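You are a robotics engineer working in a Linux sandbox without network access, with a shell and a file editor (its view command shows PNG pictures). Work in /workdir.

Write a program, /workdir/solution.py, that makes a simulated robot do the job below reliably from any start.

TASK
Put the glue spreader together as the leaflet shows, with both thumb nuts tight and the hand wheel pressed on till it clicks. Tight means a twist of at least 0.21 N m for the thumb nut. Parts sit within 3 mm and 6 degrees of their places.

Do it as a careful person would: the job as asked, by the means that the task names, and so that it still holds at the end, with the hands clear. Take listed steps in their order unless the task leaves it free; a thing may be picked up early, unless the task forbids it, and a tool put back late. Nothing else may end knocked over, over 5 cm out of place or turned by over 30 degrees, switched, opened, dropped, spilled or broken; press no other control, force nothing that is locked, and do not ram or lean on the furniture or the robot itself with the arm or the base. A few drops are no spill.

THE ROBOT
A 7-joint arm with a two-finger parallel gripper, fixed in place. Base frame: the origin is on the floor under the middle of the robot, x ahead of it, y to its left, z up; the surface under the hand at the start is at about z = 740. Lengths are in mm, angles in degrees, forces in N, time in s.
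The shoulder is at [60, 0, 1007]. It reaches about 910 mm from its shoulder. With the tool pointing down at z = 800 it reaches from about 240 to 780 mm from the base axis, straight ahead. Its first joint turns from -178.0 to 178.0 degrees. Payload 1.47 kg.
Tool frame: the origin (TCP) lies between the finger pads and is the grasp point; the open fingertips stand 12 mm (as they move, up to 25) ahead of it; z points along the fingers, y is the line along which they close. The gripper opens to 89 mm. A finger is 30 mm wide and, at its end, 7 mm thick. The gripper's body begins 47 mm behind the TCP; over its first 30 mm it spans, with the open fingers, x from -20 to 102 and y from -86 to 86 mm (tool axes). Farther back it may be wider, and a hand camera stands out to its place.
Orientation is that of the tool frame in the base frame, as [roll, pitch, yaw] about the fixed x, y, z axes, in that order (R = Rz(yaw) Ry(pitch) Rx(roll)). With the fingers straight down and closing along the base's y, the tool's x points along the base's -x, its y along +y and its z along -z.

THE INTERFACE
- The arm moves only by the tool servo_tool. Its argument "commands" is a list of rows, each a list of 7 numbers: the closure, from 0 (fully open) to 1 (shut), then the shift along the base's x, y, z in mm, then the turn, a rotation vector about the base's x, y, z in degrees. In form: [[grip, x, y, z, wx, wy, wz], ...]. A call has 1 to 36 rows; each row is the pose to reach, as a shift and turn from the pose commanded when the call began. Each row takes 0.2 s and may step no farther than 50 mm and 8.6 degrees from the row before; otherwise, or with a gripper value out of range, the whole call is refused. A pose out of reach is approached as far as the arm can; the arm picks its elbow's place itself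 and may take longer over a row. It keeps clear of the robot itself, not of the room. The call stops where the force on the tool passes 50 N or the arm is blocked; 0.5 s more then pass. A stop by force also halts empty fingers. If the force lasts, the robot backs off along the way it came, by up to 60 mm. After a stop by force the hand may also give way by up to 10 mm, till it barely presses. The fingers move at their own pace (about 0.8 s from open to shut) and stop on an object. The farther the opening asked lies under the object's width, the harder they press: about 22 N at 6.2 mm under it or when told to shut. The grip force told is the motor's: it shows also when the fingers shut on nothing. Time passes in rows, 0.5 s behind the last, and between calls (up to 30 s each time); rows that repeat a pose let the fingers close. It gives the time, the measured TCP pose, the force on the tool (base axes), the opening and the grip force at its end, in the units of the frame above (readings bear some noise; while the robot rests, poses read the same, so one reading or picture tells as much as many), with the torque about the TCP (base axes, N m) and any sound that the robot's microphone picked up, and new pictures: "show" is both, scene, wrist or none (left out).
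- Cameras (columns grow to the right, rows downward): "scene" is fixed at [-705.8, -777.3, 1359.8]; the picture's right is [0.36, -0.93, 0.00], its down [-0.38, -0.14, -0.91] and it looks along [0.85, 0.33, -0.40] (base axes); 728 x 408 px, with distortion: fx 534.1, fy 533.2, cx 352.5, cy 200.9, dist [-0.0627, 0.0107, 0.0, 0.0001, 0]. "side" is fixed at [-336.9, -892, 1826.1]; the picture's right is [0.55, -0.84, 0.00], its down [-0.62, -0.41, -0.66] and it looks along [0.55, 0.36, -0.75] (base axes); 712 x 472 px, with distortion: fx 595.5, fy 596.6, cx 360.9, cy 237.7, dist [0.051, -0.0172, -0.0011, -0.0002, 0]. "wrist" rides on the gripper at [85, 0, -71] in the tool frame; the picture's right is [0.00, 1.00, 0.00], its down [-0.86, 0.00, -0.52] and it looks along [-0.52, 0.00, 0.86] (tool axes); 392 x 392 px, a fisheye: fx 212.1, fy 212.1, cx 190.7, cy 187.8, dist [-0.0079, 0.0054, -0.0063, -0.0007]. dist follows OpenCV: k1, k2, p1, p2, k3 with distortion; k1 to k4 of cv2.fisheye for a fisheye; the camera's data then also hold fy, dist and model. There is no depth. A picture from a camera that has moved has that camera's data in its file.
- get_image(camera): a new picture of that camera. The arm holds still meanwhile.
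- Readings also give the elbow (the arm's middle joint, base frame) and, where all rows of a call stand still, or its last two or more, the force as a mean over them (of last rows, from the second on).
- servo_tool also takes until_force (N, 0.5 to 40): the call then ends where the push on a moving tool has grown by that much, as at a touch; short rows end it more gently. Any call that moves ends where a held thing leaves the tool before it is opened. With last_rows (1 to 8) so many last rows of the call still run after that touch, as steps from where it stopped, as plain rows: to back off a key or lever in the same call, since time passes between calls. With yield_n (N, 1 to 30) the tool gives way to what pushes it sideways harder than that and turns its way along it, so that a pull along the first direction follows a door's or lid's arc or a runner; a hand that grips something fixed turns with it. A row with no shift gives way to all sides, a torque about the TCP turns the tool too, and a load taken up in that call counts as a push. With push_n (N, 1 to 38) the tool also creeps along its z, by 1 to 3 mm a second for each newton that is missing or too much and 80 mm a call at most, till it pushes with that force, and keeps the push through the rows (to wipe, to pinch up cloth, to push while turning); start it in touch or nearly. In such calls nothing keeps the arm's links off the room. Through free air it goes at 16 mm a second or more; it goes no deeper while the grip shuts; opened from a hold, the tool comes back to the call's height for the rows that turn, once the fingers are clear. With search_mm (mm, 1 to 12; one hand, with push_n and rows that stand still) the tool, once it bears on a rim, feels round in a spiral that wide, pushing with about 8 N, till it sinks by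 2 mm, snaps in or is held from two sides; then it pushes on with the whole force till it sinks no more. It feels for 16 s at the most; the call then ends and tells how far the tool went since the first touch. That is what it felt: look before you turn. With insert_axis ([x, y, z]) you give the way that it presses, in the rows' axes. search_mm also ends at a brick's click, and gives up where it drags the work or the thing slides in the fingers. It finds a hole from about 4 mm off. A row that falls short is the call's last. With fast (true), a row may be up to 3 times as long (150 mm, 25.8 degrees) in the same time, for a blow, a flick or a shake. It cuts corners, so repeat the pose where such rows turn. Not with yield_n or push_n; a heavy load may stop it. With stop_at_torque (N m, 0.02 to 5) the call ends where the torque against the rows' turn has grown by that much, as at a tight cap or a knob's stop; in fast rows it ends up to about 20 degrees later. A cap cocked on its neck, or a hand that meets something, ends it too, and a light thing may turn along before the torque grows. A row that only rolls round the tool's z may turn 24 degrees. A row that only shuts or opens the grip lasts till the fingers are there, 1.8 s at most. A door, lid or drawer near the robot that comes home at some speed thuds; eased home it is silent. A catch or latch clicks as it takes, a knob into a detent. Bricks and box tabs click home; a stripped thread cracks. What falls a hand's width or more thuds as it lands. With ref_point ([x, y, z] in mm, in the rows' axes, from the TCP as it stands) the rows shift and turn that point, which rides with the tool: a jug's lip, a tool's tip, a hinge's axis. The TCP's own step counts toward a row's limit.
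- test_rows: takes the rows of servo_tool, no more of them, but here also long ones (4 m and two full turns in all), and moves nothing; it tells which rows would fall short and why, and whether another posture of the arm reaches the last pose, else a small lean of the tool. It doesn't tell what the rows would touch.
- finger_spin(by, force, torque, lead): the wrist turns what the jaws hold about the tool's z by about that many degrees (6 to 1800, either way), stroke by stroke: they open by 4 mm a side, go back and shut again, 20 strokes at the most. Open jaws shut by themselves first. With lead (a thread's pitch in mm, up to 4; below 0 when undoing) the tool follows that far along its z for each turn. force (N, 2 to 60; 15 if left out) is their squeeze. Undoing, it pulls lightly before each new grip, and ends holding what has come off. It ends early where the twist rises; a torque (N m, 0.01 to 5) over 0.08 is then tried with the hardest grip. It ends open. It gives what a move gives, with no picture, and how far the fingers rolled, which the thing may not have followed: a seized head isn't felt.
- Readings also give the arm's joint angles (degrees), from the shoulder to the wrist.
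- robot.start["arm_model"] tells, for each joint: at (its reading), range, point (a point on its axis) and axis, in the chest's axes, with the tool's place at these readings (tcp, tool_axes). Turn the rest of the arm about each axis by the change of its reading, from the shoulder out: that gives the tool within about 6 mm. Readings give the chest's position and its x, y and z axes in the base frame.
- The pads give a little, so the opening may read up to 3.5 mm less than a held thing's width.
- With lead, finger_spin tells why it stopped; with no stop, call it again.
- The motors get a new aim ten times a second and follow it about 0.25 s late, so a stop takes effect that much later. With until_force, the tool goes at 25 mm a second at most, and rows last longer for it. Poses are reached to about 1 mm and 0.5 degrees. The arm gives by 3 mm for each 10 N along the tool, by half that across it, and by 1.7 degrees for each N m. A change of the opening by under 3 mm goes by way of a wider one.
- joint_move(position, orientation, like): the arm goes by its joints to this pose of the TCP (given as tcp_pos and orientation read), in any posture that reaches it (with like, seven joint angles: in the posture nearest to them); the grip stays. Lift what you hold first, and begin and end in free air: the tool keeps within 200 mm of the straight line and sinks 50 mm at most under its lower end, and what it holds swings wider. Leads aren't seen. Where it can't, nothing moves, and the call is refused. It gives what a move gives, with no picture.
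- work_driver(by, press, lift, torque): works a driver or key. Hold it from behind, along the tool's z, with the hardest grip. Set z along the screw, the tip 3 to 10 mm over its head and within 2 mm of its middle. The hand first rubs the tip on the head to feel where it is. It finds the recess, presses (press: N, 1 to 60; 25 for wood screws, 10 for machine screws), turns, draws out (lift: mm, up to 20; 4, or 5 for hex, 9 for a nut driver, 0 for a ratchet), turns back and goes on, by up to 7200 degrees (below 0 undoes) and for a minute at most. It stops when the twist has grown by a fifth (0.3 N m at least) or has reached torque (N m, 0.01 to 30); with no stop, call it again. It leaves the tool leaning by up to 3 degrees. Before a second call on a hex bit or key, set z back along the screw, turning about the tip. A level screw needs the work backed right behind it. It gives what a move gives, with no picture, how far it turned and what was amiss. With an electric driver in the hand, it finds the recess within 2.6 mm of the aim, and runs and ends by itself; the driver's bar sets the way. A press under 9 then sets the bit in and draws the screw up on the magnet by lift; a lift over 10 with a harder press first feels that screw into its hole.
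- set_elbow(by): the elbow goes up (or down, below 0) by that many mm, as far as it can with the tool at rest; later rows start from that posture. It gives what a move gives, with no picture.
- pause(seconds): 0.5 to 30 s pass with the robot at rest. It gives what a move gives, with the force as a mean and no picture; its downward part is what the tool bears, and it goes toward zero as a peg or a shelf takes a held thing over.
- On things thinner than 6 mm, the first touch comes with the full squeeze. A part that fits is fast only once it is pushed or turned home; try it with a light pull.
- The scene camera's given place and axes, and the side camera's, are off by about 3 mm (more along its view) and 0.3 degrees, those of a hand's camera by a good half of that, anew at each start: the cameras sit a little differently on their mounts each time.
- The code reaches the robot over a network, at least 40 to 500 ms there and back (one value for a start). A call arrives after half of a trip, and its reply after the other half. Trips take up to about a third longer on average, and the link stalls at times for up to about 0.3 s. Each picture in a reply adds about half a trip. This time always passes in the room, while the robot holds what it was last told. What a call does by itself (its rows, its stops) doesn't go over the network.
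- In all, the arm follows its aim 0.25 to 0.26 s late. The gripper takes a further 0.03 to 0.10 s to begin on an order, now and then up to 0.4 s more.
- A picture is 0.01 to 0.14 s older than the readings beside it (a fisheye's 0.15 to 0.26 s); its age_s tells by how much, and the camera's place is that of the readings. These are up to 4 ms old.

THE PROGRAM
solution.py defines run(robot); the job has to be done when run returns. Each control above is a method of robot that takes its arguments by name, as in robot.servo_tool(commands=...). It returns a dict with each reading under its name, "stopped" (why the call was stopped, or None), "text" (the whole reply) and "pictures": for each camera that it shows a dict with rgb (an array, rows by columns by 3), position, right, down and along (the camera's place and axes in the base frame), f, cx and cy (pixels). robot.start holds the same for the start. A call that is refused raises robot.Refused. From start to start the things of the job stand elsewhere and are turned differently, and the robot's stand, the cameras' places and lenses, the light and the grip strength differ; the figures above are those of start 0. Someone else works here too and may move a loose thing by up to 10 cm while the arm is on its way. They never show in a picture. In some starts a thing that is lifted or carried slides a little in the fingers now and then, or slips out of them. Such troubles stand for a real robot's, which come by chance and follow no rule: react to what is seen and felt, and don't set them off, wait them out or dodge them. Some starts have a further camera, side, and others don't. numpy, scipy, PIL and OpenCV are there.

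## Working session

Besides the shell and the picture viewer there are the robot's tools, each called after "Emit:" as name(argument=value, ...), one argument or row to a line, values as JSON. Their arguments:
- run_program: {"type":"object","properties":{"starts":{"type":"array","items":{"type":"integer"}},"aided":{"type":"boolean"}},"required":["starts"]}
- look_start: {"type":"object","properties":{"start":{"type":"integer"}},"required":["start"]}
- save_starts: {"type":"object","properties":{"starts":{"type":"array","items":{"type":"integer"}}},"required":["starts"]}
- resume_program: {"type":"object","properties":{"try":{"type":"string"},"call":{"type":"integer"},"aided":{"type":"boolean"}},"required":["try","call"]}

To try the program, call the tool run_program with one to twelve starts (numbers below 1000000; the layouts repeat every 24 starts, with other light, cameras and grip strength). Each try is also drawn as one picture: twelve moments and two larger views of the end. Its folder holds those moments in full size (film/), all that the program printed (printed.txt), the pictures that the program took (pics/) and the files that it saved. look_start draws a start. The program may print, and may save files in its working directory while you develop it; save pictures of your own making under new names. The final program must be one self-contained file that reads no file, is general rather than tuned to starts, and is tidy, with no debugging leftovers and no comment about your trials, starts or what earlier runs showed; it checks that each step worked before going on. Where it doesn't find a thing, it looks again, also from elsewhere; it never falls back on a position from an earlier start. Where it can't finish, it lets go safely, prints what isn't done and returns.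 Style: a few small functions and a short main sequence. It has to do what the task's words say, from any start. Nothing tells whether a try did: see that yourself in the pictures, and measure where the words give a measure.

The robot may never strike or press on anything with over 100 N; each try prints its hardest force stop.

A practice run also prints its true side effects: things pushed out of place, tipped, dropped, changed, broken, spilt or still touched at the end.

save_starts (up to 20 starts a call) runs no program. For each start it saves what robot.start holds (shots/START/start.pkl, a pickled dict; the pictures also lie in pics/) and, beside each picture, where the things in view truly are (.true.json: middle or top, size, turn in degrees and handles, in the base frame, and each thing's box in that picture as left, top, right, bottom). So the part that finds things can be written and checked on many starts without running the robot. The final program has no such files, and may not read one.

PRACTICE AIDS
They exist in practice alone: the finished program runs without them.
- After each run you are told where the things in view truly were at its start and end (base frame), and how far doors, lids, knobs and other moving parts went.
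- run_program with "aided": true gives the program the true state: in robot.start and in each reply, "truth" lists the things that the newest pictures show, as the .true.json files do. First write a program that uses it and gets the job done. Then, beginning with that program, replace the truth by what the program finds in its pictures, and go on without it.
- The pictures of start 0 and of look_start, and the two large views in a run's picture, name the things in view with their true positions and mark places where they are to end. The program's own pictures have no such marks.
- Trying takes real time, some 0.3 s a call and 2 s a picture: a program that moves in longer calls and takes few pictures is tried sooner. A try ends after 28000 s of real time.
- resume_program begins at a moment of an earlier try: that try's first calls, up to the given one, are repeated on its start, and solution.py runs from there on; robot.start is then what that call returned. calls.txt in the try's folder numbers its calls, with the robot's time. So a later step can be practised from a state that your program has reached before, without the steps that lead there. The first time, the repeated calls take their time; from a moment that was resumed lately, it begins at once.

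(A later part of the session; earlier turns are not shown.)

```bash
cd /workdir && cat src/70_plan.py src/75_survey.py
```

```text
# ---------------------------------------------------------------- planning

# pose: where a part lies; way: its way out of there; room: how much wider the fingers open; lean: the most the tool may
Station = namedtuple("Station", "pose way room cost lean", defaults=[62])
ROOM_TO_GRIP, ROOM_TO_RELEASE = 12, 8


def strain(T, most_lean=62):
    """How awkward tool poses are for the arm."""
    outward = (T[..., :3, 3] - SHOULDER)[..., :2]
    lean, roll = np.degrees(np.arccos(np.clip([-T[..., 2, 2], (unit(outward) * unit(T[..., :2, 0])).sum(-1)], -1, 1)))
    spare = spare_reach(T)
    possible = (spare > 8) & (lean < most_lean) & (norm(outward) > 200) & (norm(outward - 247 * T[..., :2, 2]) > 200)
    return np.where(possible, (lean / 20) ** 2 + (roll / 130) ** 4 + 8 / np.maximum(spare, 8), np.inf)


def trail(*poses):
    """Poses along straight moves without a turn."""
    return np.concatenate([np.linspace(a, b, 2 + int(norm((b - a)[:3, 3]) / 14)) for a, b in zip(poses, poses[1:])])


def blocked(shape, poses, things, margin):
    poses = np.reshape(poses, (-1, 4, 4))
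    return ((shape.corners @ poses[:, 2, :3].T + poses[:, 2, 3]).min() < BENCH + min(margin, 1.5)
            or any(collide(shape, poses, t.shape, t.pose, 18 if t.name == "leaflet" else margin) for t in things))


def forearm_blocked(T, things):
    points = np.linspace(wrist_of(T), SHOULDER, 20)[:10]
    return points[0, 2] < BENCH + 65 or any(t.shape.touches(apply(inv(t.pose), points), 60) for t in things)


def hand_gets_to(T, opening, thing, others):
    """Whether the open hand can come down to this pose round a thing."""
    hand = hand_shape(round(opening))
    if blocked(hand, T, others, 2) or blocked(hand, T, [thing], 1) or forearm_blocked(T, others):
        return False
    back = backed_off(T)
    high = above(back)
    return not (blocked(hand, trail(T, back), [thing], 1) or blocked(hand, trail(T, back, high, pulled_in(high, NEAR)), others, 2))


def is_free(station, name, grip, others):
    """Whether the hand can come to a station empty and leave it with the part, or the other way round."""
    thing, T, hand = Thing(name, station.pose), station.pose @ grip.tool, hand_shape(round(grip.width))
    out = shifted(T, station.way)
    if blocked(hand, T, others, 1.5) or spare_reach(out) < 6 or not hand_gets_to(T, grip.width + station.room, thing, others):
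        return False
    high = above(out, apply(inv(grip.tool), thing.shape.corners))
    onward = out, high, pulled_in(high, NEAR)
    return not (blocked(hand, trail(T, *onward), others, 1.5) or blocked(thing.shape, trail(*onward) @ inv(grip.tool), others, -1))


def plan(name, grips, others, *sides):
    """The easiest grip that is free at one station of each side, followed by these stations; or None."""
    if not all(sides):
        return None
    tools = np.array([grip.tool for grip in grips])
    costs = [np.array([station.cost + strain(station.pose @ tools, station.lean) for station in side]) for side in sides]
    totals = np.array([grip.cost for grip in grips]) + sum(cost.min(0) for cost in costs)
    free = functools.cache(lambda s, k, g: is_free(sides[s][k], name, grips[g], others))
    while totals.min() < np.inf:
        g = totals.argmin()
        chosen = [cost[:, g].argmin() for cost in costs]
        bad = next((s for s, k in enumerate(chosen) if not free(s, k, g)), None)
        if bad is None:
            return grips[g], *(side[k] for side, k in zip(sides, chosen))
        costs[bad][chosen[bad], g] = np.inf
        totals[g] = grips[g].cost + sum(cost[:, g].min() for cost in costs)
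    return None


def firm_grips(name):
    return [grip for grip in PARTS[name].grips if grip.cost < LOOSE_GRIP]


def pick_ups(thing):
    on_peg = thing.name == "hand wheel" and thing.middle[2] > BENCH + 40 and abs(thing.pose[2, 0]) < 0.2
    way = 27 * thing.pose[:3, 0] if on_peg else 25 * Z
    return [Station(thing.pose @ twin, way, ROOM_TO_GRIP, 0) for twin in PARTS[thing.name].twins]


def seats(frame, step):
    """The stations in which a step may leave its part."""
    turns = SPINS if step.name == "hand wheel" else PARTS[step.name].twins
    return [Station(frame @ pose(step.seat + Z * drop) @ turn, frame[:3, :3] @ (step.entry - Z * drop), ROOM_TO_RELEASE, drop / 10, 34)
            for drop in step.drops for turn in turns]


def free_spots(cell, thing, reserved):
    """Three roomy places on the bench within easy reach."""
    room = cell.bare.copy()
    for other in [*cell.others(thing), *reserved]:
        local = apply(inv(other.pose), GRID) - other.shape.middle
        room = np.minimum(room, norm(np.maximum(abs(local) - other.shape.half, 0)))
    merit = np.minimum(room - thing.shape.radius, 90) - abs(norm((GRID - SHOULDER)[..., :2]) - 470) / 4
    merit = np.where(room > thing.shape.radius + 10, merit - norm(GRID - thing.middle) / 20, -np.inf)
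    for _ in range(3):
        if merit.max() > -np.inf:
            spot = GRID[np.unravel_index(merit.argmax(), merit.shape)]
            merit[norm(GRID - spot) < 80] = -np.inf
            yield spot * (1, 1, 0)


def parking(cell, thing, reserved):
    """Stations on the bench; the more upright the part, the better."""
    return [Station(shifted(T, spot), 25 * Z, ROOM_TO_RELEASE, rank + norm(turn) / 4)
            for rank, spot in enumerate(free_spots(cell, thing, reserved))
            for turn in PARTS[thing.name].rests for T in resting(thing.name, turn, range(0, 360, 45))]


# ---------------------------------------------------------------- finding the things

GRID = np.dstack([*np.mgrid[-300:1200:10, -1200:1200:10], np.full((150, 240), BENCH)])
# viewpoints: azimuth from the frame's, radius, outward lean
SURVEY = [(-26, 430, 15), (-26, 560, 35), (4, 560, 35), (4, 430, 15), (34, 430, 15), (34, 560, 35)]
ELSEWHERE = [(60, 520, 25), (48, 400, 0), (19, 620, 5), (-11, 620, 5), (-40, 400, 0), (-55, 520, 25)]
LOOSE = [name for name in PARTS if name not in ("leaflet", "rack", "frame")]
ANYHOW = np.array([30, 30, 30, 30, 30, 30])


def map_bench(cell, views):
    """Learn the bench's colour, its outline, and how much bare room there is round each point."""
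    tints = np.concatenate([view.tint[view.open] for view in views])
    cell.bench_tint = np.median(tints[(tints[:, 0] > 0.2) & (abs(tints[:, 1] + 0.95) < 0.55)], 0)
    votes = sum(cv2.remap(np.float32(view.open * (view.coloured("wood", cell.bench_tint) - 0.5)),
                          np.float32(view.project(GRID)), None, cv2.INTER_NEAREST) for view in views)
    wood = cv2.medianBlur(np.uint8(votes > 0), 5)
    patches, _ = cv2.findContours(cv2.erode(wood, np.ones((5, 5))), cv2.RETR_EXTERNAL, cv2.CHAIN_APPROX_SIMPLE)
    columns, rows = cv2.convexHull(max(patches, key=cv2.contourArea))[:, 0].T
    cell.bench, cell.bare = np.float32(GRID[rows, columns, :2]), 10 * cv2.distanceTransform(wood, cv2.DIST_L2, 3)


def candidates(cell, name, views, rests, least):
    """Poses in which the views may show a part, the best first, as long as no known thing is there."""
    shape, reach = PARTS[name].shape, 200 if name == "leaflet" else 0
    allowed = lambda p: cell.on_bench(p, -reach) and 150 < norm((p - SHOULDER)[:2]) < 950 + reach
    given = []
    for score, T in search(views, [cell.mask(view, name) for view in views], shape, rests, cell.covers(), allowed):
        middle = apply(T, shape.middle)
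        taken = any(collide(shape, T, t.shape, t.pose, -4) or norm(middle - t.middle) < 12 for t in cell.things)
        if score > least and not taken and cell.on_bench(T[:3, 3]) and all(norm(middle - p) > shape.radius for p in given):
            given.append(middle)
            yield T


def find(cell, name, views, rests, least=0.15):
    if cell.lacks(name):
        for T in candidates(cell, name, views, rests, least):
            if cell.lacks(name):
                cell.things.append(Thing(name, T))


def spot_frame(cell):
    """Turn till a large green patch lies ahead; returns its azimuth."""
    start, views = to_polar(cell.arm.pose)[0], []
    ahead = list(np.clip(start + np.array([0, -35, 35, -70, 70]), -100, 100))
    while ahead and len(views) < 8:
        azimuth = ahead.pop(0)
        views.append(cell.look_from(from_polar(azimuth, 430, 1030, 0, 22)))
        map_bench(cell, views)
        spots = [p for p in blobs(views[-1], cell.mask(views[-1], "frame"), BENCH + 50, 5000) if cell.on_bench(p, -30)]
        if spots:
            ahead.insert(0, bearing_of(spots[0] - SHOULDER))
            if abs(ahead[0] - azimuth) < 15:
                return ahead[0]
    raise Trouble("the frame is not to be seen")


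def locate_frame(cell, views):
    """Measure the frame from close by, and with it the camera's seat on the hand; returns the close views."""
    frame = cell.frame or Thing("frame", pose())
    score, T = cell.refit(frame, views) if cell.frame else (0, None)
    if score < 0.15:
        masks = [cell.mask(view, "frame", frame) for view in views]
        found = search(views, masks, frame.shape, resting("frame", 0 * X, range(0, 360, 12)), [], cell.on_bench)
        if not found:
            raise Trouble("the frame is not to be seen")
        T = found[0][1]
    close = [cell.look_from(from_polar(*to_polar(T)[:2], CLEAR + 25, 0, 0, roll)) for roll in (130, 45, -45, -130)]
    both_ways = [fit(close, frame.shape, T @ way, reaches=(9, 6, 4, 2)) for way in (pose(), pose(-38 * Y, 180 * Z))]
    move_frame(cell, frame, max(both_ways, key=lambda f: f[1])[0])
    T, cell.mount = fit_mount(views + close, frame.shape, frame.pose, [(t.shape, t.pose) for t in cell.things if t.fitted])
    move_frame(cell, frame, T)
    cell.frame, cell.things = frame, [frame, *cell.others(frame)]
    return close


def move_frame(cell, frame, T):
    for thing in cell.things:
        if thing.fitted:
            thing.pose = T @ inv(frame.pose) @ thing.pose
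    frame.pose = T


def find_rack(cell, views):
    """The red roller gives the rack's place; which way round it stands shows in the other roller."""
    rests = [shifted(T, 15 * Z) for T in resting("rubber roller", 0 * X, range(0, 180, 12))]
    for rubber in itertools.islice(candidates(cell, "rubber roller", views, rests, 0.15), 1):
        masks = [cell.mask(view, "grooved roller") for view in views]
        racks = [rubber @ twin @ inv(IN_RACK["rubber roller"]) for twin in HALF_TURNS]
        rack = max(racks, key=lambda T: agreement(views, masks, PARTS["grooved roller"].shape, T @ IN_RACK["grooved roller"]))
        cell.things.append(Thing("rack", rack))
        for thing in [Thing(name, rack @ place) for name, place in IN_RACK.items() if cell.lacks(name)]:
            score, thing.pose = cell.refit(thing, views)
            cell.things += [thing] * int(score > 0.1)


def close_views(cell, point):
    """Pictures of a point from four sides, as near as is safe."""
    azimuth, options = bearing_of(point - SHOULDER), []
    for lean, roll, distance in itertools.product(itertools.product((-20, 0, 20), (0, 20, 45)), (0, 70, -70, 140, -140), (90, 140)):
        T = pose(point, from_polar(azimuth, 0, 0, *lean, roll)[:3, :3]) @ pose(-distance * Z)
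        if strain(T) < np.inf and not forearm_blocked(T, cell.things):
            options.append((unit(apply(T, (85, 0, -71)) - point), strain(T) + distance / 10, T))
    views, sides = [], []
    while options and len(views) < 4:
        novelty = [min([angle_between(side, other) for other in sides], default=0) - cost for side, cost, _ in options]
        side, _, T = options.pop(np.argmax(novelty))
        if not blocked(hand_shape(round(cell.arm.width)), trail(T, above(T), pulled_in(above(T), NEAR)), cell.things, 12):
            cell.travel(T)
            cell.creep(T)
            views.append(cell.look())
            sides.append(side)
    return views


def inspect(cell, name, rough):
    """Settle from close by how a part lies; returns the score and the pose."""
    part, point = PARTS[name], apply(rough, PARTS[name].shape.middle)
    views = close_views(cell, point)
    masks, found = [cell.mask(view, name) for view in views], [(0, rough)]
    for rests in ways_to_lie(name):
        for score, T in search(views, masks, part.shape, rests, cell.covers(), lambda p: norm(p - point) < part.shape.radius + 25)[:1]:
            tilted = climb(views, masks, part.shape, T, (X, Y, Z), (X, Y, Z))
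            tilted, match = fit(views, part.shape, tilted, cell.covers(), ANYHOW, reaches=(7, 5, 3, 2, 1.5))
            found += [(score, T), (0.85 * match * agreement(views, masks, part.shape, tilted), tilted)]
    return max(found, key=lambda f: f[0])


def ways_to_lie(name):
    ways = [resting(name, turn, range(0, 360, 12)) for turn in PARTS[name].rests]
    if name in IN_RACK:
        ways.append([shifted(T, Z * (BENCH + IN_RACK[name][2, 3] - T[2, 3])) for T in ways[0]])
    return ways


def find_astray(cell, name, views):
    """Search for a part that may lie anyhow."""
    for rough in itertools.islice(candidates(cell, name, views, sum(ways_to_lie(name), []), 0.04), 3):
        score, T = inspect(cell, name, rough)
        if score > 0.15:
            cell.things.append(Thing(name, T))
            if name == "hand wheel" and pick_ups(cell.things[-1])[0].way[2] < 10:
                cell.things = [t for t in cell.things if t.name != "rack"] + [Thing("rack", T @ inv(IN_RACK[name]))]
        if not cell.lacks(name):
            return


def take_stock(cell, views, as_laid_out):
    """Find what is not known yet; tells whether all is known now."""
    facing = round(to_polar(cell.frame.pose)[0]) - 90
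    find(cell, "leaflet", views, resting("leaflet", 0 * X, range(facing - 72, facing + 73, 12)), 0.1)
    if cell.lacks("rack"):
        find_rack(cell, views)
    for name in LOOSE:
        if not as_laid_out and cell.lacks(name):
            find_astray(cell, name, views)
        elif name not in IN_RACK:
            find(cell, name, views, resting(name, 0 * X, (0, 18) if name == "thumb nut" else range(0, 180, 12)))
    return not any(map(cell.lacks, PARTS))


def survey(cell):
    """Look the bench over: measure the frame, forget what has gone from its place, and find it."""
    first = cell.frame is None
    azimuth = spot_frame(cell) if first else to_polar(cell.frame.pose)[0]
    usual, further = ([from_polar(azimuth + side, radius, 1020, 0, lean) for side, radius, lean in points]
                      for points in (SURVEY, ELSEWHERE))
    views = [cell.look_from(T) for T in usual]
    map_bench(cell, views)
    close = locate_frame(cell, views)
    for thing in [t for t in cell.things if t.name in LOOSE and not t.fitted]:
        score, thing.pose = cell.refit(thing, views)
        if score < 0.13:
            cell.things.remove(thing)
    if not take_stock(cell, views if first else views + close, first):
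        take_stock(cell, views + close + [cell.look_from(T) for T in further if cell.on_bench(T[:3, 3], 110)], False)
```

```bash
cd /workdir && cat src/80_hand.py src/90_job.py dev/hook.py build.sh
```

```text
# ---------------------------------------------------------------- handling

# how far a fit may shift and turn a held part, in tool axes
IN_PLACE, SLIPPED = np.array([[0.15, 0.02, 0.05, 0.05, 0.3, 0.05], [0.5, 0.02, 1, 0.05, 4, 0.05]])


def in_sight(view, thing):
    pixels = view.project(apply(thing.pose, thing.shape.corners))
    return np.mean(norm(pixels - view.centre) < 0.85 * view.focal[0]) > 0.7


def measure(cell, thing):
    """Make sure that a loose thing is where it was, and note its exact pose."""
    view = cell.look()
    if in_sight(view, thing):
        score, T = cell.refit(thing, [view])
        if score < 0.12:
            raise Trouble(f"the {thing.name} is not where it was")
        thing.pose = T


def measure_held(cell):
    """Note how the part sits in the fingers, in which it may have slid or swung; returns the view."""
    view, thing, tool = cell.look(), cell.held, cell.arm.pose
    best, match = fit([view], thing.shape, thing.pose, (), IN_PLACE, tool[:3, :3], (3, 2, 1.5))
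    match, pads = match + 0.04, apply(tool, Z * (tip_reach(cell.grip.width) - 8))
    for slide, swing in itertools.product((0, 4, 10), (0, 8, -8, 16, -16)):
        start = shifted(turned(thing.pose, tool[:3, 1] * swing, pads), -slide * Z)
        T, other = fit([view], thing.shape, start, (), SLIPPED, tool[:3, :3], (7, 5, 3, 2, 1.5))
        if other > match + 0.03:
            best, match = T, other
    if match < 0.18:
        raise Trouble(f"the {thing.name} has shifted in the fingers")
    thing.pose, cell.grip = best, cell.grip._replace(tool=inv(best) @ tool)
    return view


def grasp(cell, thing, grip, twin):
    """Come down on a thing, looking twice on the way, and close the fingers."""
    arm, tool, cell.grip = cell.arm, twin @ grip.tool, grip
    cell.travel(backed_off(thing.pose @ tool))
    measure(cell, thing)
    arm.set_opening(grip.width + ROOM_TO_GRIP)
    cell.creep(backed_off(thing.pose @ tool))
    if thing is not cell.frame:
        measure(cell, thing)
    cell.creep(thing.pose @ tool)
    arm.set_opening(0)
    if not -4.5 < arm.width - grip.width < 3:
        raise Trouble(f"the fingers did not close on the {thing.name}")


def pick(cell, thing, grip, station):
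    twin = inv(thing.pose) @ station.pose
    grasp(cell, thing, grip, twin)
    in_hand = inv(cell.arm.pose) @ thing.pose @ twin
    cell.held, cell.grip = thing, grip._replace(tool=inv(pose(inv(grip.tool)[:3, 3] * Y + in_hand[:3, 3] * (X + Z), inv(grip.tool)[:3, :3])))
    cell.creep(shifted(cell.arm.aim, station.way), 20)
    measure_held(cell)


def release(cell):
    arm = cell.arm
    if cell.held:
        cell.held.pose, cell.held = arm.pose @ inv(cell.grip.tool), None
    arm.set_opening(max(arm.width, cell.grip.width) + ROOM_TO_RELEASE)
    cell.creep(backed_off(arm.pose))


def set_down(cell, reserved=()):
    """Lower the held part onto a free spot of the bench till it touches, and let go."""
    thing = cell.held
    found = plan(thing.name, [cell.grip], cell.others(thing), parking(cell, thing, reserved))
    spot = next(free_spots(cell, thing, reserved), thing.middle)
    target = found[1].pose @ cell.grip.tool if found else from_polar(*to_polar(pose(spot))[:2], BENCH + 25)
    cell.travel(target)
    if not cell.touch(shifted(target, 15 * Z), force=5):
        cell.touch(shifted(target, -3 * Z), 1.3, 3)
    release(cell)
    if found and norm((thing.pose - found[1].pose)[:3, 3]) < 5:
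        thing.pose = found[1].pose


def feel_in(cell, seat, slack, taps):
    """Push the held part toward its seat; where it catches, go the way it is pushed, or else try round about."""
    arm, outward, target = cell.arm, unit(seat.way), seat.pose @ cell.grip.tool
    across, idle = np.linalg.svd([outward])[2][1:], arm.force_at(arm.aim)
    left, least, tap, drift = norm(seat.way), np.inf, 0, np.zeros(2)
    offset = drift
    while tap < taps:
        beside = shifted(target, offset @ across)
        cell.move(shifted(beside, outward * min(norm(seat.way), left + 2.5)))
        cell.touch(beside, 1.3, 5)
        left = outward @ (arm.pose - target)[:3, 3]
        if left < slack:
            return True
        push = across @ (arm.force_at(shifted(arm.aim, -1.5 * outward)) - idle)
        tap, least, drift = (0, left, offset) if left < least - 3 else (tap + 1, least, drift)
        if norm(push) > 1.2:
            offset = drift = np.clip(offset + unit(push) * min(0.4 + 0.15 * norm(push), 1), -3, 3)
        else:
            offset = drift + 0.5 * np.sqrt(tap) * heading(137.5 * tap)[:2]
    cell.creep(shifted(arm.aim, seat.way - outward * left), 20)
    return False


def get_clear(cell):
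    """End whatever the hand was doing: it ends empty, high up and in the plain posture."""
    arm = cell.arm
    if cell.held:
        cell.touch(above(arm.pose, apply(inv(cell.grip.tool), cell.held.shape.corners)), force=20)
        set_down(cell)
    elif above(arm.pose)[2, 3] > arm.pose[2, 3] + 10:
        arm.set_opening(max(arm.width, cell.grip.width + ROOM_TO_RELEASE if cell.grip else 0))
        cell.touch(backed_off(arm.pose), force=12)
        cell.touch(above(arm.pose), force=12)
    rest = from_polar(to_polar(arm.pose)[0], 430, 1030, 0, 22)
    cell.travel(rest)
    arm.set_opening(FULL_OPENING)
    arm.unwind(rest)


# ---------------------------------------------------------------- the job

# seat: the part's place in the frame's axes; entry: from there to where it is just clear;
# slack: how far short of its seat the hand may leave it; drops: heights from which it may slide home by itself
Step = namedtuple("Step", "name seat entry slack drops", defaults=[2.5, (0,)])
STEPS = [Step("pan", (0, 0, 12), 12 * Z),
         *(Step("brass bearing", (s * POST_X, 0, 40), 102 * Z, drops=(32, 38, 44)) for s in SIDES),
         Step("grooved roller", (0, 0, 58), 92 * Z),
         *(Step("tall bearing", (s * POST_X, 0, 58), 84 * Z) for s in SIDES),
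         Step("rubber roller", (0, 0, 108), 42 * Z),
         Step("bridge", (0, 0, 115.5), 27 * Z),
         *(Step("thumb nut", (s * POST_X, s * STUD_Y, 145.5), 16 * Z, 9.5) for s in SIDES),
         Step("hand wheel", (122, 0, 58), 23 * X, 12)]
ATTEMPTS = 6


def over_stud(frame, step):
    """The tool pose that turns a nut which has just been put on."""
    return from_polar(*to_polar(frame @ pose(step.seat))[:2], BENCH + step.seat[2] + 38)


def seats_are_free(cell, frame, steps):
    """Whether the hand could do these steps with the frame at this pose."""
    others = [t for t in cell.things if t.name in ("leaflet", "rack")] + [Thing("frame", frame)]
    fitted = [Thing(step.name, frame @ pose(step.seat)) for step in STEPS]
    return (all(strain(over_stud(frame, step)) < np.inf for step in steps if step.name == "thumb nut")
            and all(plan(STEPS[i].name, firm_grips(STEPS[i].name), others + fitted[:i], seats(frame, STEPS[i]))
                    for i in reversed(range(len(STEPS) - len(steps), len(STEPS)))))


def plan_draw(cell, steps):
    """The shortest move of the frame along its length that brings all seats within reach."""
    frame = cell.frame
    for shift in sorted(range(-200, 201, 20), key=abs):
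        goal = frame.pose @ pose(shift * X)
        in_the_way = [t for t in cell.others(frame) if shift and not t.fitted
                      and blocked(frame.shape, pose(2 * Z) @ trail(frame.pose, goal), [t], 8)]
        if (all(t.name in LOOSE for t in in_the_way) and all(cell.on_bench(p) for p in apply(goal, frame.shape.corners[:4]))
                and all(seats_are_free(cell, goal @ pose(error * X), steps) for error in (8, -8))):
            return shift, in_the_way
    return 0, []


def draw_frame(cell, shift):
    """Take the frame by its leading post and slide it over the bench."""
    frame, way = cell.frame, shift * cell.frame.pose[:3, 0]
    leading = [grip for grip in PARTS["frame"].grips if grip.tool[0, 3] * shift > 0]
    for grip in sorted(leading, key=lambda g: g.cost + strain(frame.pose @ g.tool)):
        ends = [Thing("frame", T) for T in (frame.pose, shifted(frame.pose, way))]
        if all(strain(end.pose @ grip.tool) < np.inf
               and hand_gets_to(end.pose @ grip.tool, grip.width + ROOM_TO_GRIP, end, cell.others(frame)) for end in ends):
            grasp(cell, frame, grip, pose())
            cell.check(cell.arm.line(shifted(cell.arm.pose, way), 4))
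            move_frame(cell, frame, ends[1].pose)
            return release(cell)
    raise Trouble("there is no way to take hold of the frame")


def make_room(cell, steps):
    """Where the frame stands too far off or too near, clear its way and draw it."""
    shift, in_the_way = plan_draw(cell, steps)
    if shift:
        reserved = [Thing("frame", cell.frame.pose @ pose(share * shift * X)) for share in (0.5, 1)]
        for thing in in_the_way:
            park(cell, thing, reserved)
        draw_frame(cell, shift)
        survey(cell)


def park(cell, thing, reserved=()):
    """Move a part to a handy spot, turning it upright as far as one grip can."""
    stations = parking(cell, thing, reserved)
    found = plan(thing.name, PARTS[thing.name].grips, cell.others(thing), pick_ups(thing), stations)
    if not found:
        raise Trouble(f"there is no way to take hold of the {thing.name}")
    pick(cell, thing, *found[:2])
    set_down(cell, reserved)


def fetch(cell, step):
    """Take up the part for a step in a grip that suits its seat, by way of the bench if need be."""
    for _ in range(5):
        loose = sorted((t for t in cell.named(step.name) if not t.fitted), key=lambda t: norm(t.middle - SHOULDER))
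        if not loose:
            raise Trouble(f"the {step.name} is not to be seen")
        thing, stations = loose[0], seats(cell.frame.pose, step)
        found = plan(step.name, firm_grips(step.name), cell.others(thing), pick_ups(thing), stations)
        if found:
            pick(cell, thing, *found[:2])
            found = plan(step.name, [cell.grip], cell.others(thing), stations)
            if found:
                return found[1]
            set_down(cell)
        else:
            park(cell, thing)
    raise Trouble(f"there is no good grip for the {step.name}")


def insert(cell, step, seat):
    """Bring the held part over its seat, check how it is held, and feel it in."""
    hover, frame = shifted(seat.pose, seat.way), cell.frame
    for taps in (5, 12, 20):
        cell.travel(hover @ cell.grip.tool)
        view = measure_held(cell)
        if in_sight(view, frame) and fit([view], frame.shape, frame.pose, cell.covers(frame), reaches=(2, 1.5))[1] < 0.25:
            raise Trouble("the frame is not where it was")
        if not plan(step.name, [cell.grip], cell.others(cell.held), [seat]):
            raise Trouble(f"the {step.name} has shifted in the fingers")
        if not cell.touch(hover @ cell.grip.tool, force=6) and feel_in(cell, seat, step.slack, taps):
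            return
    raise Trouble(f"the {step.name} does not go in")


def tighten(cell, step):
    """Spin the nut down its stud till the twist is there."""
    arm, target = cell.arm, over_stud(cell.frame.pose, step)
    arm.set_opening(42)
    cell.travel(target)
    cell.creep(target)
    for _ in range(6):
        stopped = arm.note(arm.robot.finger_spin(by=1080, force=15, torque=0.3, lead=1.25))["stopped"]
        if stopped:
            break
    arm.closure = 1 - arm.width / FULL_OPENING
    cell.creep(backed_off(arm.pose))
    if "rose to the torque" not in (stopped or ""):
        raise Trouble(f"the thumb nut did not get tight: {stopped}")


def press_on(cell, seat):
    """Push the wheel along the shaft, a little at a time, till it clicks."""
    arm, inward = cell.arm, -unit(seat.way)
    target = arm.aim
    for _ in range(20):
        if "snap" in arm.reply["text"]:
            return
        if -inward @ arm.reply["contact_force"] > 28:
            break
        target = shifted(target, 1.2 * inward)
        cell.check(arm.follow([target]))
    raise Trouble("the hand wheel did not click")


def check_seat(cell, thing):
    view = cell.look()
    fit([view], thing.shape, thing.pose, cell.covers(thing), np.array([2, 2, 2, 2, 2, 2]), reaches=(3, 2, 1.5))


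def do_step(cell, step):
    seat = fetch(cell, step)
    thing = cell.held
    insert(cell, step, seat)
    if step.name == "hand wheel":
        press_on(cell, seat)
    release(cell)
    thing.pose, thing.fitted = shifted(seat.pose, seat.way - cell.frame.pose[:3, :3] @ step.entry), True
    if step.name == "thumb nut":
        tighten(cell, step)
    check_seat(cell, thing)


def run(robot):
    cell, steps, setbacks = Cell(robot), list(STEPS), 0
    while steps and setbacks < ATTEMPTS:
        try:
            get_clear(cell)
            survey(cell)
            make_room(cell, steps)
            while steps:
                do_step(cell, steps[0])
                steps.pop(0)
                setbacks = 0
        except (Trouble, robot.Refused) as trouble:
            print(f"Setback: {trouble}.")
            setbacks += 1
    get_clear(cell)
    print("Not done: " + ", ".join(step.name for step in steps) if steps else "The glue spreader is put together.")


# ======== development hook (not part of the final program)
import pickle as _pk, time as _tm, traceback as _tb
np.set_printoptions(suppress=True,precision=2,linewidth=200)
_LOG=open(globals().get('_LOGNAME','log.txt'),'w',buffering=1); _TAPE=[]
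def dbg(*a): print(*a,file=_LOG)
def _pack(r):
    r=dict(r); r['pictures']={k:{**p,'rgb':cv2.imencode('.png',p['rgb'])[1]} for k,p in (r.get('pictures') or {}).items()}; return r
class _Rec:
    def __init__(s,r): s.r=r; s.start=r.start; s.Refused=r.Refused; _TAPE.append(('start',{},_pack(r.start)))
    def __getattr__(s,n):
        def f(**k):
            r=getattr(s.r,n)(**k); _TAPE.append((n,k,_pack(r)))
            if n!='get_image':
                o={a:b for a,b in k.items() if a not in('commands','position','orientation','like')}
                extra=[l for l in r['text'].split('\n') if l.split(':')[0] not in('t','tcp_pos','orientation','contact_force','ft_torque','width','grip_force','joint angles','elbow','chest position','chest axes') and not l.startswith('joints allow')]; extra=[l.replace('the force on the tool changed by as much as was asked; the commanded pose now lies on the row\'s line, as far along as the tool got','TOUCH') for l in extra]
                c=k.get('commands')
                dbg(f"   #{len(_TAPE)-1} t={r['t']:.0f} {n[:5]}",(f"{len(c)}r g{c[-1][0]:.2f} d{np.round(c[-1][1:4],1).tolist()}" if c else ''),o or '','->',r['tcp_pos'],'F',r['contact_force'],'w',r['width'],*extra)
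            else: dbg(f"   #{len(_TAPE)-1} picture")
            return r
        return f
_fit=fit
def _who(n=2):
    f=__import__('sys')._getframe(n)
    return f.f_code.co_name
def fit(views,shape,T,*a,**k):
    U,m=_fit(views,shape,T,*a,**k)
    who=_who()
    if who not in('search','measure_held','refit'):
        D=inv(T)@U; n=[n for n,p in PARTS.items() if p.shape is shape]
        dbg(f'  fit[{who}]',n,'match %.2f'%m,'moved',D[:3,3],rot_vector(D[:3,:3]),'at',U[:3,3],'%.1f'%bearing_of(U[:3,0]))
    elif who=='measure_held': _HELD.append(m)
    return U,m
_HELD=[]
_refit=Cell.refit
def _rf(cell,thing,views):
    sc,U=_refit(cell,thing,views); D=inv(thing.pose)@U
    dbg(f'  refit {thing.name} score {sc:.2f} moved',D[:3,3],'%.1f'%rot_vector(D[:3,:3])[2],'at',U[:3,3]); return sc,U
Cell.refit=_rf
_mh=measure_held
def measure_held(cell):
    old=cell.grip.tool; _HELD.clear()
    try: return _mh(cell)
    finally:
        D=inv(cell.grip.tool)@old; P=inv(cell.grip.tool)[:3,3]-inv(old)[:3,3]
        dbg('  held',cell.held.name,'match0 %.2f best %.2f(%d)'%(_HELD[0],max(_HELD),np.argmax(_HELD)),'shift',P,'turn',rot_vector(D[:3,:3]))
def _wrap(name,after=None):
    g=globals().get(name)
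    if g is None: return
    def f(*a,**k):
        t=_tm.process_time(); dbg('>>',name,*[x.name if isinstance(x,(Thing,Step)) else x for x in a[1:] if isinstance(x,(Thing,Step,str,int,float))])
        try: r=g(*a,**k)
        except Trouble as e:
            if not hasattr(e,'seen'): e.seen=1; dbg('!! TROUBLE',e)
            raise
        if after: after(r,*a)
        if _tm.process_time()-t>8: dbg('<<',name,'%.1fs'%(_tm.process_time()-t))
        return r
    globals()[name]=f
_plan=plan
def plan(name,grips,others,*sides):
    r=_plan(name,grips,others,*sides)
    if _who() not in('<genexpr>','insert'):
        if r: dbg('  plan[%s] tool'%_who(),r[0].tool[:3,3],'z',r[0].tool[:3,2],'w',r[0].width,'c%.1f'%r[0].cost,*[to_polar(s.pose@r[0].tool).round() for s in r[1:]])
        else: dbg('  no plan[%s]'%_who())
    return r
def _stock(r,cell,*a):
    dbg('  mount',cell.mount[:3,3],rot_vector(cell.mount[:3,:3]))
    for t in cell.things: dbg('  ',t.name,'FITTED'*t.fitted,t.middle.round(1),round(bearing_of(t.pose[:3,0]),1),'tilt %.0f'%angle_between(Z,t.pose[:3,2]))
_wrap('survey',_stock); _wrap('inspect',lambda r,*a: dbg('  inspected %.2f'%r[0],r[1][:3,3],'tilt %.0f'%angle_between(Z,r[1][:3,2])))
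for _n in('do_step','pick','feel_in','release','tighten','press_on','park','get_clear','draw_frame','set_down','insert','find_astray','make_room','seen_in_place'): _wrap(_n)
_run=run
def run(robot):
    try: _run(_Rec(robot))
    except Exception: 
        dbg(_tb.format_exc()); print(_tb.format_exc()[-500:])
    finally: _pk.dump(_TAPE,open(globals().get('_TAPENAME','tape.pkl'),'wb'))
#!/bin/bash
cd /workdir
if [ "$1" = final ]; then cat src/*.py > solution.py; else cat src/*.py dev/hook.py > solution.py; fi
python3 -m py_compile solution.py && rm -rf __pycache__ && wc -l solution.py
```

```bash
cd /workdir && cat dev/lib.py dev/sub.py dev/sum.py dev/lay.py dev/truth.py dev/held3.py dev/seat.py dev/flip.py dev/collect.py; ls runs | tail -30
```

```text
import sys,glob,pickle,os,time
sys.path.insert(0,'/workdir/dev')
exec(compile(''.join(open(f).read() for f in sorted(glob.glob('/workdir/src/*.py'))),'all','exec'))
from mont import mont
import tr
np.set_printoptions(suppress=True,precision=2,linewidth=170)
def surveys():
    for d in sorted(glob.glob('/workdir/runs/01[01]_start*'),key=lambda d:int(d.split('start')[1])):
        s=int(d.split('start')[1]); st,sh=pickle.load(open(d+'/survey.pkl','rb')); yield s,st,sh
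def overlay(view,items,k=2,covers=()):
    im=cv2.resize((view.light**(1/2.2)*255).astype(np.uint8),None,fx=k,fy=k,interpolation=cv2.INTER_CUBIC)
    for shape,T in items:
        pts=view.edges(shape,T,[c for c in list(items)+list(covers) if c[1] is not T],1.5)[0]
        for p in (view.project(pts)+.5)*k-.5: cv2.circle(im,tuple(int(round(x*8)) for x in p),4,(255,0,255),-1,cv2.LINE_AA,3)
    return im
from replay import load
def tape_views(tape,mount=np.eye(4)):
    out={}
    for i,(n,k,r) in enumerate(tape):
        if n!='get_image': last=r; continue
        out[i]=(r['pictures']['wrist'],pose(last['tcp_pos'],Rotation.from_euler('xyz',last['orientation'],True).as_matrix()),last['width'])
    def get(i):
        v=View(*out[i]); v.eye=v.told@mount; return v
    return list(out),get
def true_frame(tape,i):
    t=[t for n,k,r in tape[:i+1] for t in r.get('truth') or [] if 'frame' in t['name']][-1]
    F=pose(turn=Z*t['yaw']); return shifted(F,(np.array(t['centre'])-apply(F,(0,-19,79)))*(1,1,0)+740*Z)
class Dummy: pass
def cell_of(b,tape):
    r=Dummy(); r.start=tape[0][2]; c=Cell(r); c.mount=b['mount']; c.bench_tint=b['tint']; c.bench=b['bench']
    for n,T,f,h in b['things']:
        t=Thing(n,T); t.fitted=f; c.things.append(t)
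        if h: c.held=t
    c.frame=c.named('frame')[0]; c.grip=Grip(*b['grip']) if b['grip'] else None
    return c
def states(run,kind): return [s for s in pickle.load(open(f'/workdir/runs/{run}/states.pkl','rb')) if s['kind']==kind]
def sub(p,*pairs):
    p='/workdir/'+p; s=open(p).read()
    for a,b in pairs:
        assert a in s,(p,a); s=s.replace(a,b)
    open(p,'w').write(s)
def redef(p,name,text):
    """replace a top-level function"""
    import re
    p='/workdir/'+p; s=open(p).read()
    m=re.search(r'^def '+name+r'\(.*?(?=^\S|\Z)',s,re.S|re.M); assert m,name
    open(p,'w').write(s[:m.start()]+(text.strip('\n')+'\n\n\n' if text else '')+s[m.end():])
import sys,re,glob
for d in sorted(sum((glob.glob(f'/workdir/runs/{a}*') for a in sys.argv[1:]),[])):
    try: L=open(d+'/log.txt').read().split('\n')
    except FileNotFoundError: print(d,'no log'); continue
    out=[]; taps=0
    for l in L:
        if l.startswith('>> do_step'): out.append('| '+l[11:15])
        elif l.startswith('>> feel_in'): out.append(0)
        elif "'until_force': 5}" in l and out and isinstance(out[-1],int) and 'TOUCH' in l: out[-1]+=1
        elif l.startswith('!! '): out.append('\n    !!'+l[10:70])
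        elif re.match('>> (park|set_down|draw_frame|inspect|find_astray)',l): out.append(l[3:].split()[0])
        elif 'inspected' in l: out.append(l.split()[1]+'/t'+l.split()[-1])
        elif 'fit[check_seat' in l:
            m=re.search(r'match (\S+) moved \[(.*?)\]',l); out.append('(%s %.1f)'%(m[1][1:],sum(float(x)**2 for x in m[2].split())**.5))
        elif l.startswith('  held'):
            m=re.search(r'shift \[(.*?)\] turn \[(.*?)\]',l); s=[float(x) for x in m[1].split()]; t=[float(x) for x in m[2].split()]
            if max(map(abs,s))>1 or max(map(abs,t))>1.5: out.append('<x%.1f z%.1f r%.0f>'%(s[0],s[2],t[1]))
        elif 'heard' in l: out.append('*'+l.split('heard: ')[1].split()[0])
        elif 'fingers rolled' in l and 'stopped' in l: out.append('T' if 'rose to' in l else 'NOT-TIGHT')
        elif 'Error' in l: out.append('\n'+l)
    print(d.split('/')[-1],*out)
exec(open('/workdir/dev/lib.py').read())
class R: pass
def layout(s):
    r=R(); r.start=pickle.load(open(f'/workdir/shots/{s}/start.pkl','rb')); cell=Cell(r); th=tr.things(s)
    cell.things=[Thing(n,T) for n,T in tr.poses(th)]
    cell.frame=cell.named('frame')[0]
    cell.things.append(Thing('rack',shifted(cell.named('rubber roller')[0].pose,-39*Z)))
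    cell.bench=np.float32([(200,-1000),(1000,-1000),(1000,1000),(200,1000)]) if 0 else np.float32([(-300,-1000),(1000,-1000),(1000,1000),(-300,1000)])
    if os.path.exists(f'dev/cell{s}.pkl'):
        c=pickle.load(open(f'dev/cell{s}.pkl','rb')); cell.bench=c[-1]
        cell.things+=[Thing(n,T) for n,T in c[:-1] if n=='leaflet']
    cell.bare=np.array([[cv2.pointPolygonTest(cell.bench,(float(p[0]),float(p[1])),True) for p in row] for row in GRID])
    return cell
def sim_park(cell,thing,res=()):
    f=plan(thing.name,PARTS[thing.name].grips,cell.others(thing),pick_ups(thing),parking(cell,thing,res))
    if not f: return 'NOPARK'
    r=to_polar(f[1].pose@f[0].tool); thing.pose=f[2].pose; return 'park(%s r%d lean%d c%.0f>r%d t%d)'%(thing.name[:4],r[1],norm(r[3:5]),f[0].cost,to_polar(thing.pose)[1],angle_between(Z,thing.pose[:3,2]))
def sim_step(cell,step,thing=None):
    out=[]; frame=cell.frame
    thing = thing or min((t for t in cell.named(step.name) if not t.fitted), key=lambda t: norm((t.middle - SHOULDER)[:2]))
    for _ in range(5):
        f=plan(step.name,firm_grips(step.name),cell.others(thing),pick_ups(thing),seats(frame.pose,step))
        if f: break
        out.append(sim_park(cell,thing))
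        if out[-1]=='NOPARK': break
    if f:
        l=[norm(to_polar(st.pose@f[0].tool)[3:5]) for st in f[1:]]
        if max(l)>25 or f[0].cost>2.5: out.append('%s:%d/%d c%.0f'%(step.name[:4],*l,f[0].cost))
    else: out.append('FAIL '+step.name)
    thing.pose,thing.fitted=frame.pose@pose(step.seat),True
    return out
if __name__=='__main__' and 'lay' in sys.argv[0]:
  for s in map(int,sys.argv[1:]):
    cell=layout(s); frame=cell.frame; out=[]; t0=time.time()
    posts=[round(to_polar(frame.pose@pose((x,0,0)))[1]) for x in (90,-90)]
    shift,way=plan_draw(cell,STEPS); t1=time.time()
    if shift:
        res=[Thing("frame", cell.frame.pose @ pose(share * shift * X)) for share in (0.5, 1)]
        out+=['DRAW %d'%shift]+[sim_park(cell,t,res) for t in way]; frame.pose=frame.pose@pose(shift*X)
    for step in STEPS: out+=sim_step(cell,step)
    print(s,'L' if cell.named('leaflet') else '-',posts,*out,'%.0f+%.0fs'%(t1-t0,time.time()-t1),flush=True)
import sys; sys.path.insert(0,'/workdir/dev')
from replay import load
tape=load(sys.argv[1]); prev={}
for i,(n,k,r) in enumerate(tape):
    for t in r.get('truth') or []:
        if any(a in t['name'] for a in sys.argv[2:]):
            s=(t['name'],t['centre'],t['yaw'],t['tilt'])
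            if str(s) not in prev: print(i,*s); prev[str(s)]=1
exec(open('/workdir/dev/held2.py').read())
rows=[]
for run in sys.argv[1:]:
    print(run); last=None; E=[]
    for i,name,v,prior,post,grip,t,b in cases(run):
        sh=PARTS[name].shape; tool=v.tool; level=unit(np.cross(tool[:3,1],Z)); axes=np.c_[level,tool[:3,1],np.cross(level,tool[:3,1])]
        err=lambda T:(apply(T,sh.middle)-t['centre'])@axes
        first=tool[2,3]<900
        if first:
            T,m=fit([v],sh,prior,(),np.array([1,.5,.02,.05,.05,.05]),axes,(3,2,1.5))
            E.append((err(prior)[0],err(T)[0])); last=inv(tool)@shifted(T,-axes[:,1]*((T-prior)[:3,3]@axes[:,1]))
            print(f'  {i:4d} {name[:6]:6s} first m%.2f'%m,err(prior).round(1),err(T).round(1))
        elif last is not None:
            P=tool@last; fs=[fit([v],sh,shifted(P,-s*Z),(),np.array([.1,.5,3,.05,.1,.05]),axes,(4,2,1.5)) for s in (0,4,8,12)]
            T,m=max(fs,key=lambda f:f[1]); print(f'  {i:4d} {name[:6]:6s} hover',np.array([f[1] for f in fs]),err(P).round(1),err(T).round(1))
    print('mean/sd',np.mean(E,0),np.std(E,0))
exec(open('/workdir/dev/lib.py').read())
S=np.array([1.5,1.5,1.5,1.5,1.5,1.5])
for run in sys.argv[1:]:
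    tape=load(run); out=[]; cs=states(run,'check_seat')
    for k,s in enumerate(cs):
        b=s['before']; ids,get=tape_views(tape,b['mount']); v=get(b['i']+1); cell=cell_of(b,tape); F=cell.frame.pose
        th=min((t for t in cell.named(s['args'][0]) if t.fitted),key=lambda t:norm(t.pose[:3,3]-apply(F,STEPS[k].seat)))
        T,m=fit([v],th.shape,th.pose,cell.covers(th),S,reaches=(3,2,1.5)); out.append('%s %.2f/%.1f'%(th.name[:4],m,norm((T-th.pose)[:3,3])))
        for d in (6,):
            T,m=fit([v],th.shape,shifted(th.pose,d*unit(F[:3,:3]@STEPS[k].entry)),cell.covers(th),S,reaches=(3,2,1.5)); out.append('[%.2f/%.1f]'%(m,norm((T-th.pose)[:3,3])))
    print(run,*out)
    # the four close views of each survey
    seen=set()
    for s in states(run,'grasp'):
        b=s['before']; ids,get=tape_views(tape,b['mount']); cell=cell_of(b,tape); F=cell.frame.pose
        close=[i for i in ids if i<b['i'] and abs(tape[i-1][2].get('tcp_pos',[0,0,0])[2]-950)<2 and norm(np.array(tape[i-1][2]['tcp_pos'][:2])-F[:2,3])<15 and tape[i-1][2]['width']>70][-4:]
        if len(close)<4 or close[0] in seen or b['i']-close[-1]>60: continue
        seen.add(close[0]); vs=[get(i) for i in close]; n=sum(t.fitted for t in cell.things); out=[]
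        for k in range(max(0,n-2),min(11,n+2)):
            st=STEPS[k]; cov=[(PARTS['frame'].shape,F)]+[(PARTS[x.name].shape,F@pose(x.seat)) for j,x in enumerate(STEPS[:n]) if j!=k]
            T,m=fit(vs,PARTS[st.name].shape,F@pose(st.seat),cov,S,reaches=(3,2,1.5)); out.append('%s%s %.2f'%('+' if k<n else '-',st.name[:4],m))
        print('    ',close[0],*out)
exec(open('/workdir/dev/lib.py').read())
for run in sys.argv[1:]:
    tape=load(run)
    for s in states(run,'inspect'):
        b=s['before']; ids,get=tape_views(tape,b['mount']); views=[get(i) for i in ids if b['i']<i<=s['after']['i']]
        if len(views)<4: continue
        cell=cell_of(b,tape); name,rough=s['args']; part=PARTS[name]; point=apply(rough,part.shape.middle)
        masks=[cell.mask(v,name) for v in views]; print(run,name)
        for rests in ways_to_lie(name):
            for sc,T in search(views,masks,part.shape,rests,cell.covers(),lambda p:norm(p-point)<part.shape.radius+25)[:1]:
                T,m=fit(views,part.shape,T,cell.covers(),reaches=(1.5,)); N=sum(len(v.edges(part.shape,T,cell.covers(),1.5)[0]) for v in views)
                print('   tilt %3.0f score %.2f match %.2f agree %.2f N %d'%(angle_between(Z,T[:3,2]),sc,m,agreement(views,masks,part.shape,T),N))
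"""replay a run with its own solution.py, and keep every measure_held / check_seat / inspect situation"""
import sys,pickle; sys.path.insert(0,'/workdir/dev')
from replay import load,Replay,End
for name in sys.argv[1:]:
    G={'_LOGNAME':'/dev/null','_TAPENAME':'/dev/null'}
    exec(compile(open(f'/workdir/runs/{name}/solution.py').read(),'sol','exec'),G)
    rp=Replay(load(name)); out=[]
    def state(cell): return dict(i=rp.i,mount=cell.mount.copy(),tint=cell.bench_tint,things=[(t.name,t.pose.copy(),t.fitted,t is cell.held) for t in cell.things],grip=tuple(cell.grip) if cell.grip else None,tool=cell.arm.pose.copy(),bench=cell.bench)
    def wrap(fn):
        g=G[fn]
        def f(cell,*a):
            rec=dict(kind=fn,before=state(cell),args=[x.name if hasattr(x,'name') else x for x in a if isinstance(x,(str,G['np'].ndarray)) or hasattr(x,'name')]); out.append(rec)
            try: return g(cell,*a)
            finally: rec['after']=state(cell)
        G[fn]=f
    for fn in('measure_held','check_seat','inspect','measure','grasp','feel_in'): wrap(fn)
    try: G['run'](rp)
    except End as e: print(e)
    print(name,rp.i,len(rp.tape),len(out),flush=True)
    pickle.dump(out,open(f'/workdir/runs/{name}/states.pkl','wb'))
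011_start15
011_start16
011_start19
011_start2
011_start21
011_start22
011_start4
011_start6
011_start8
012_start5
013_start15
014_start15
015_start24
015_start26
015_start27
015_start28
015_start29
015_start33
015_start34
015_start37
015_start42
015_start43
016_start24
017_start33
018_start25
018_start28
018_start32
018_start35
018_start36
018_start45
```

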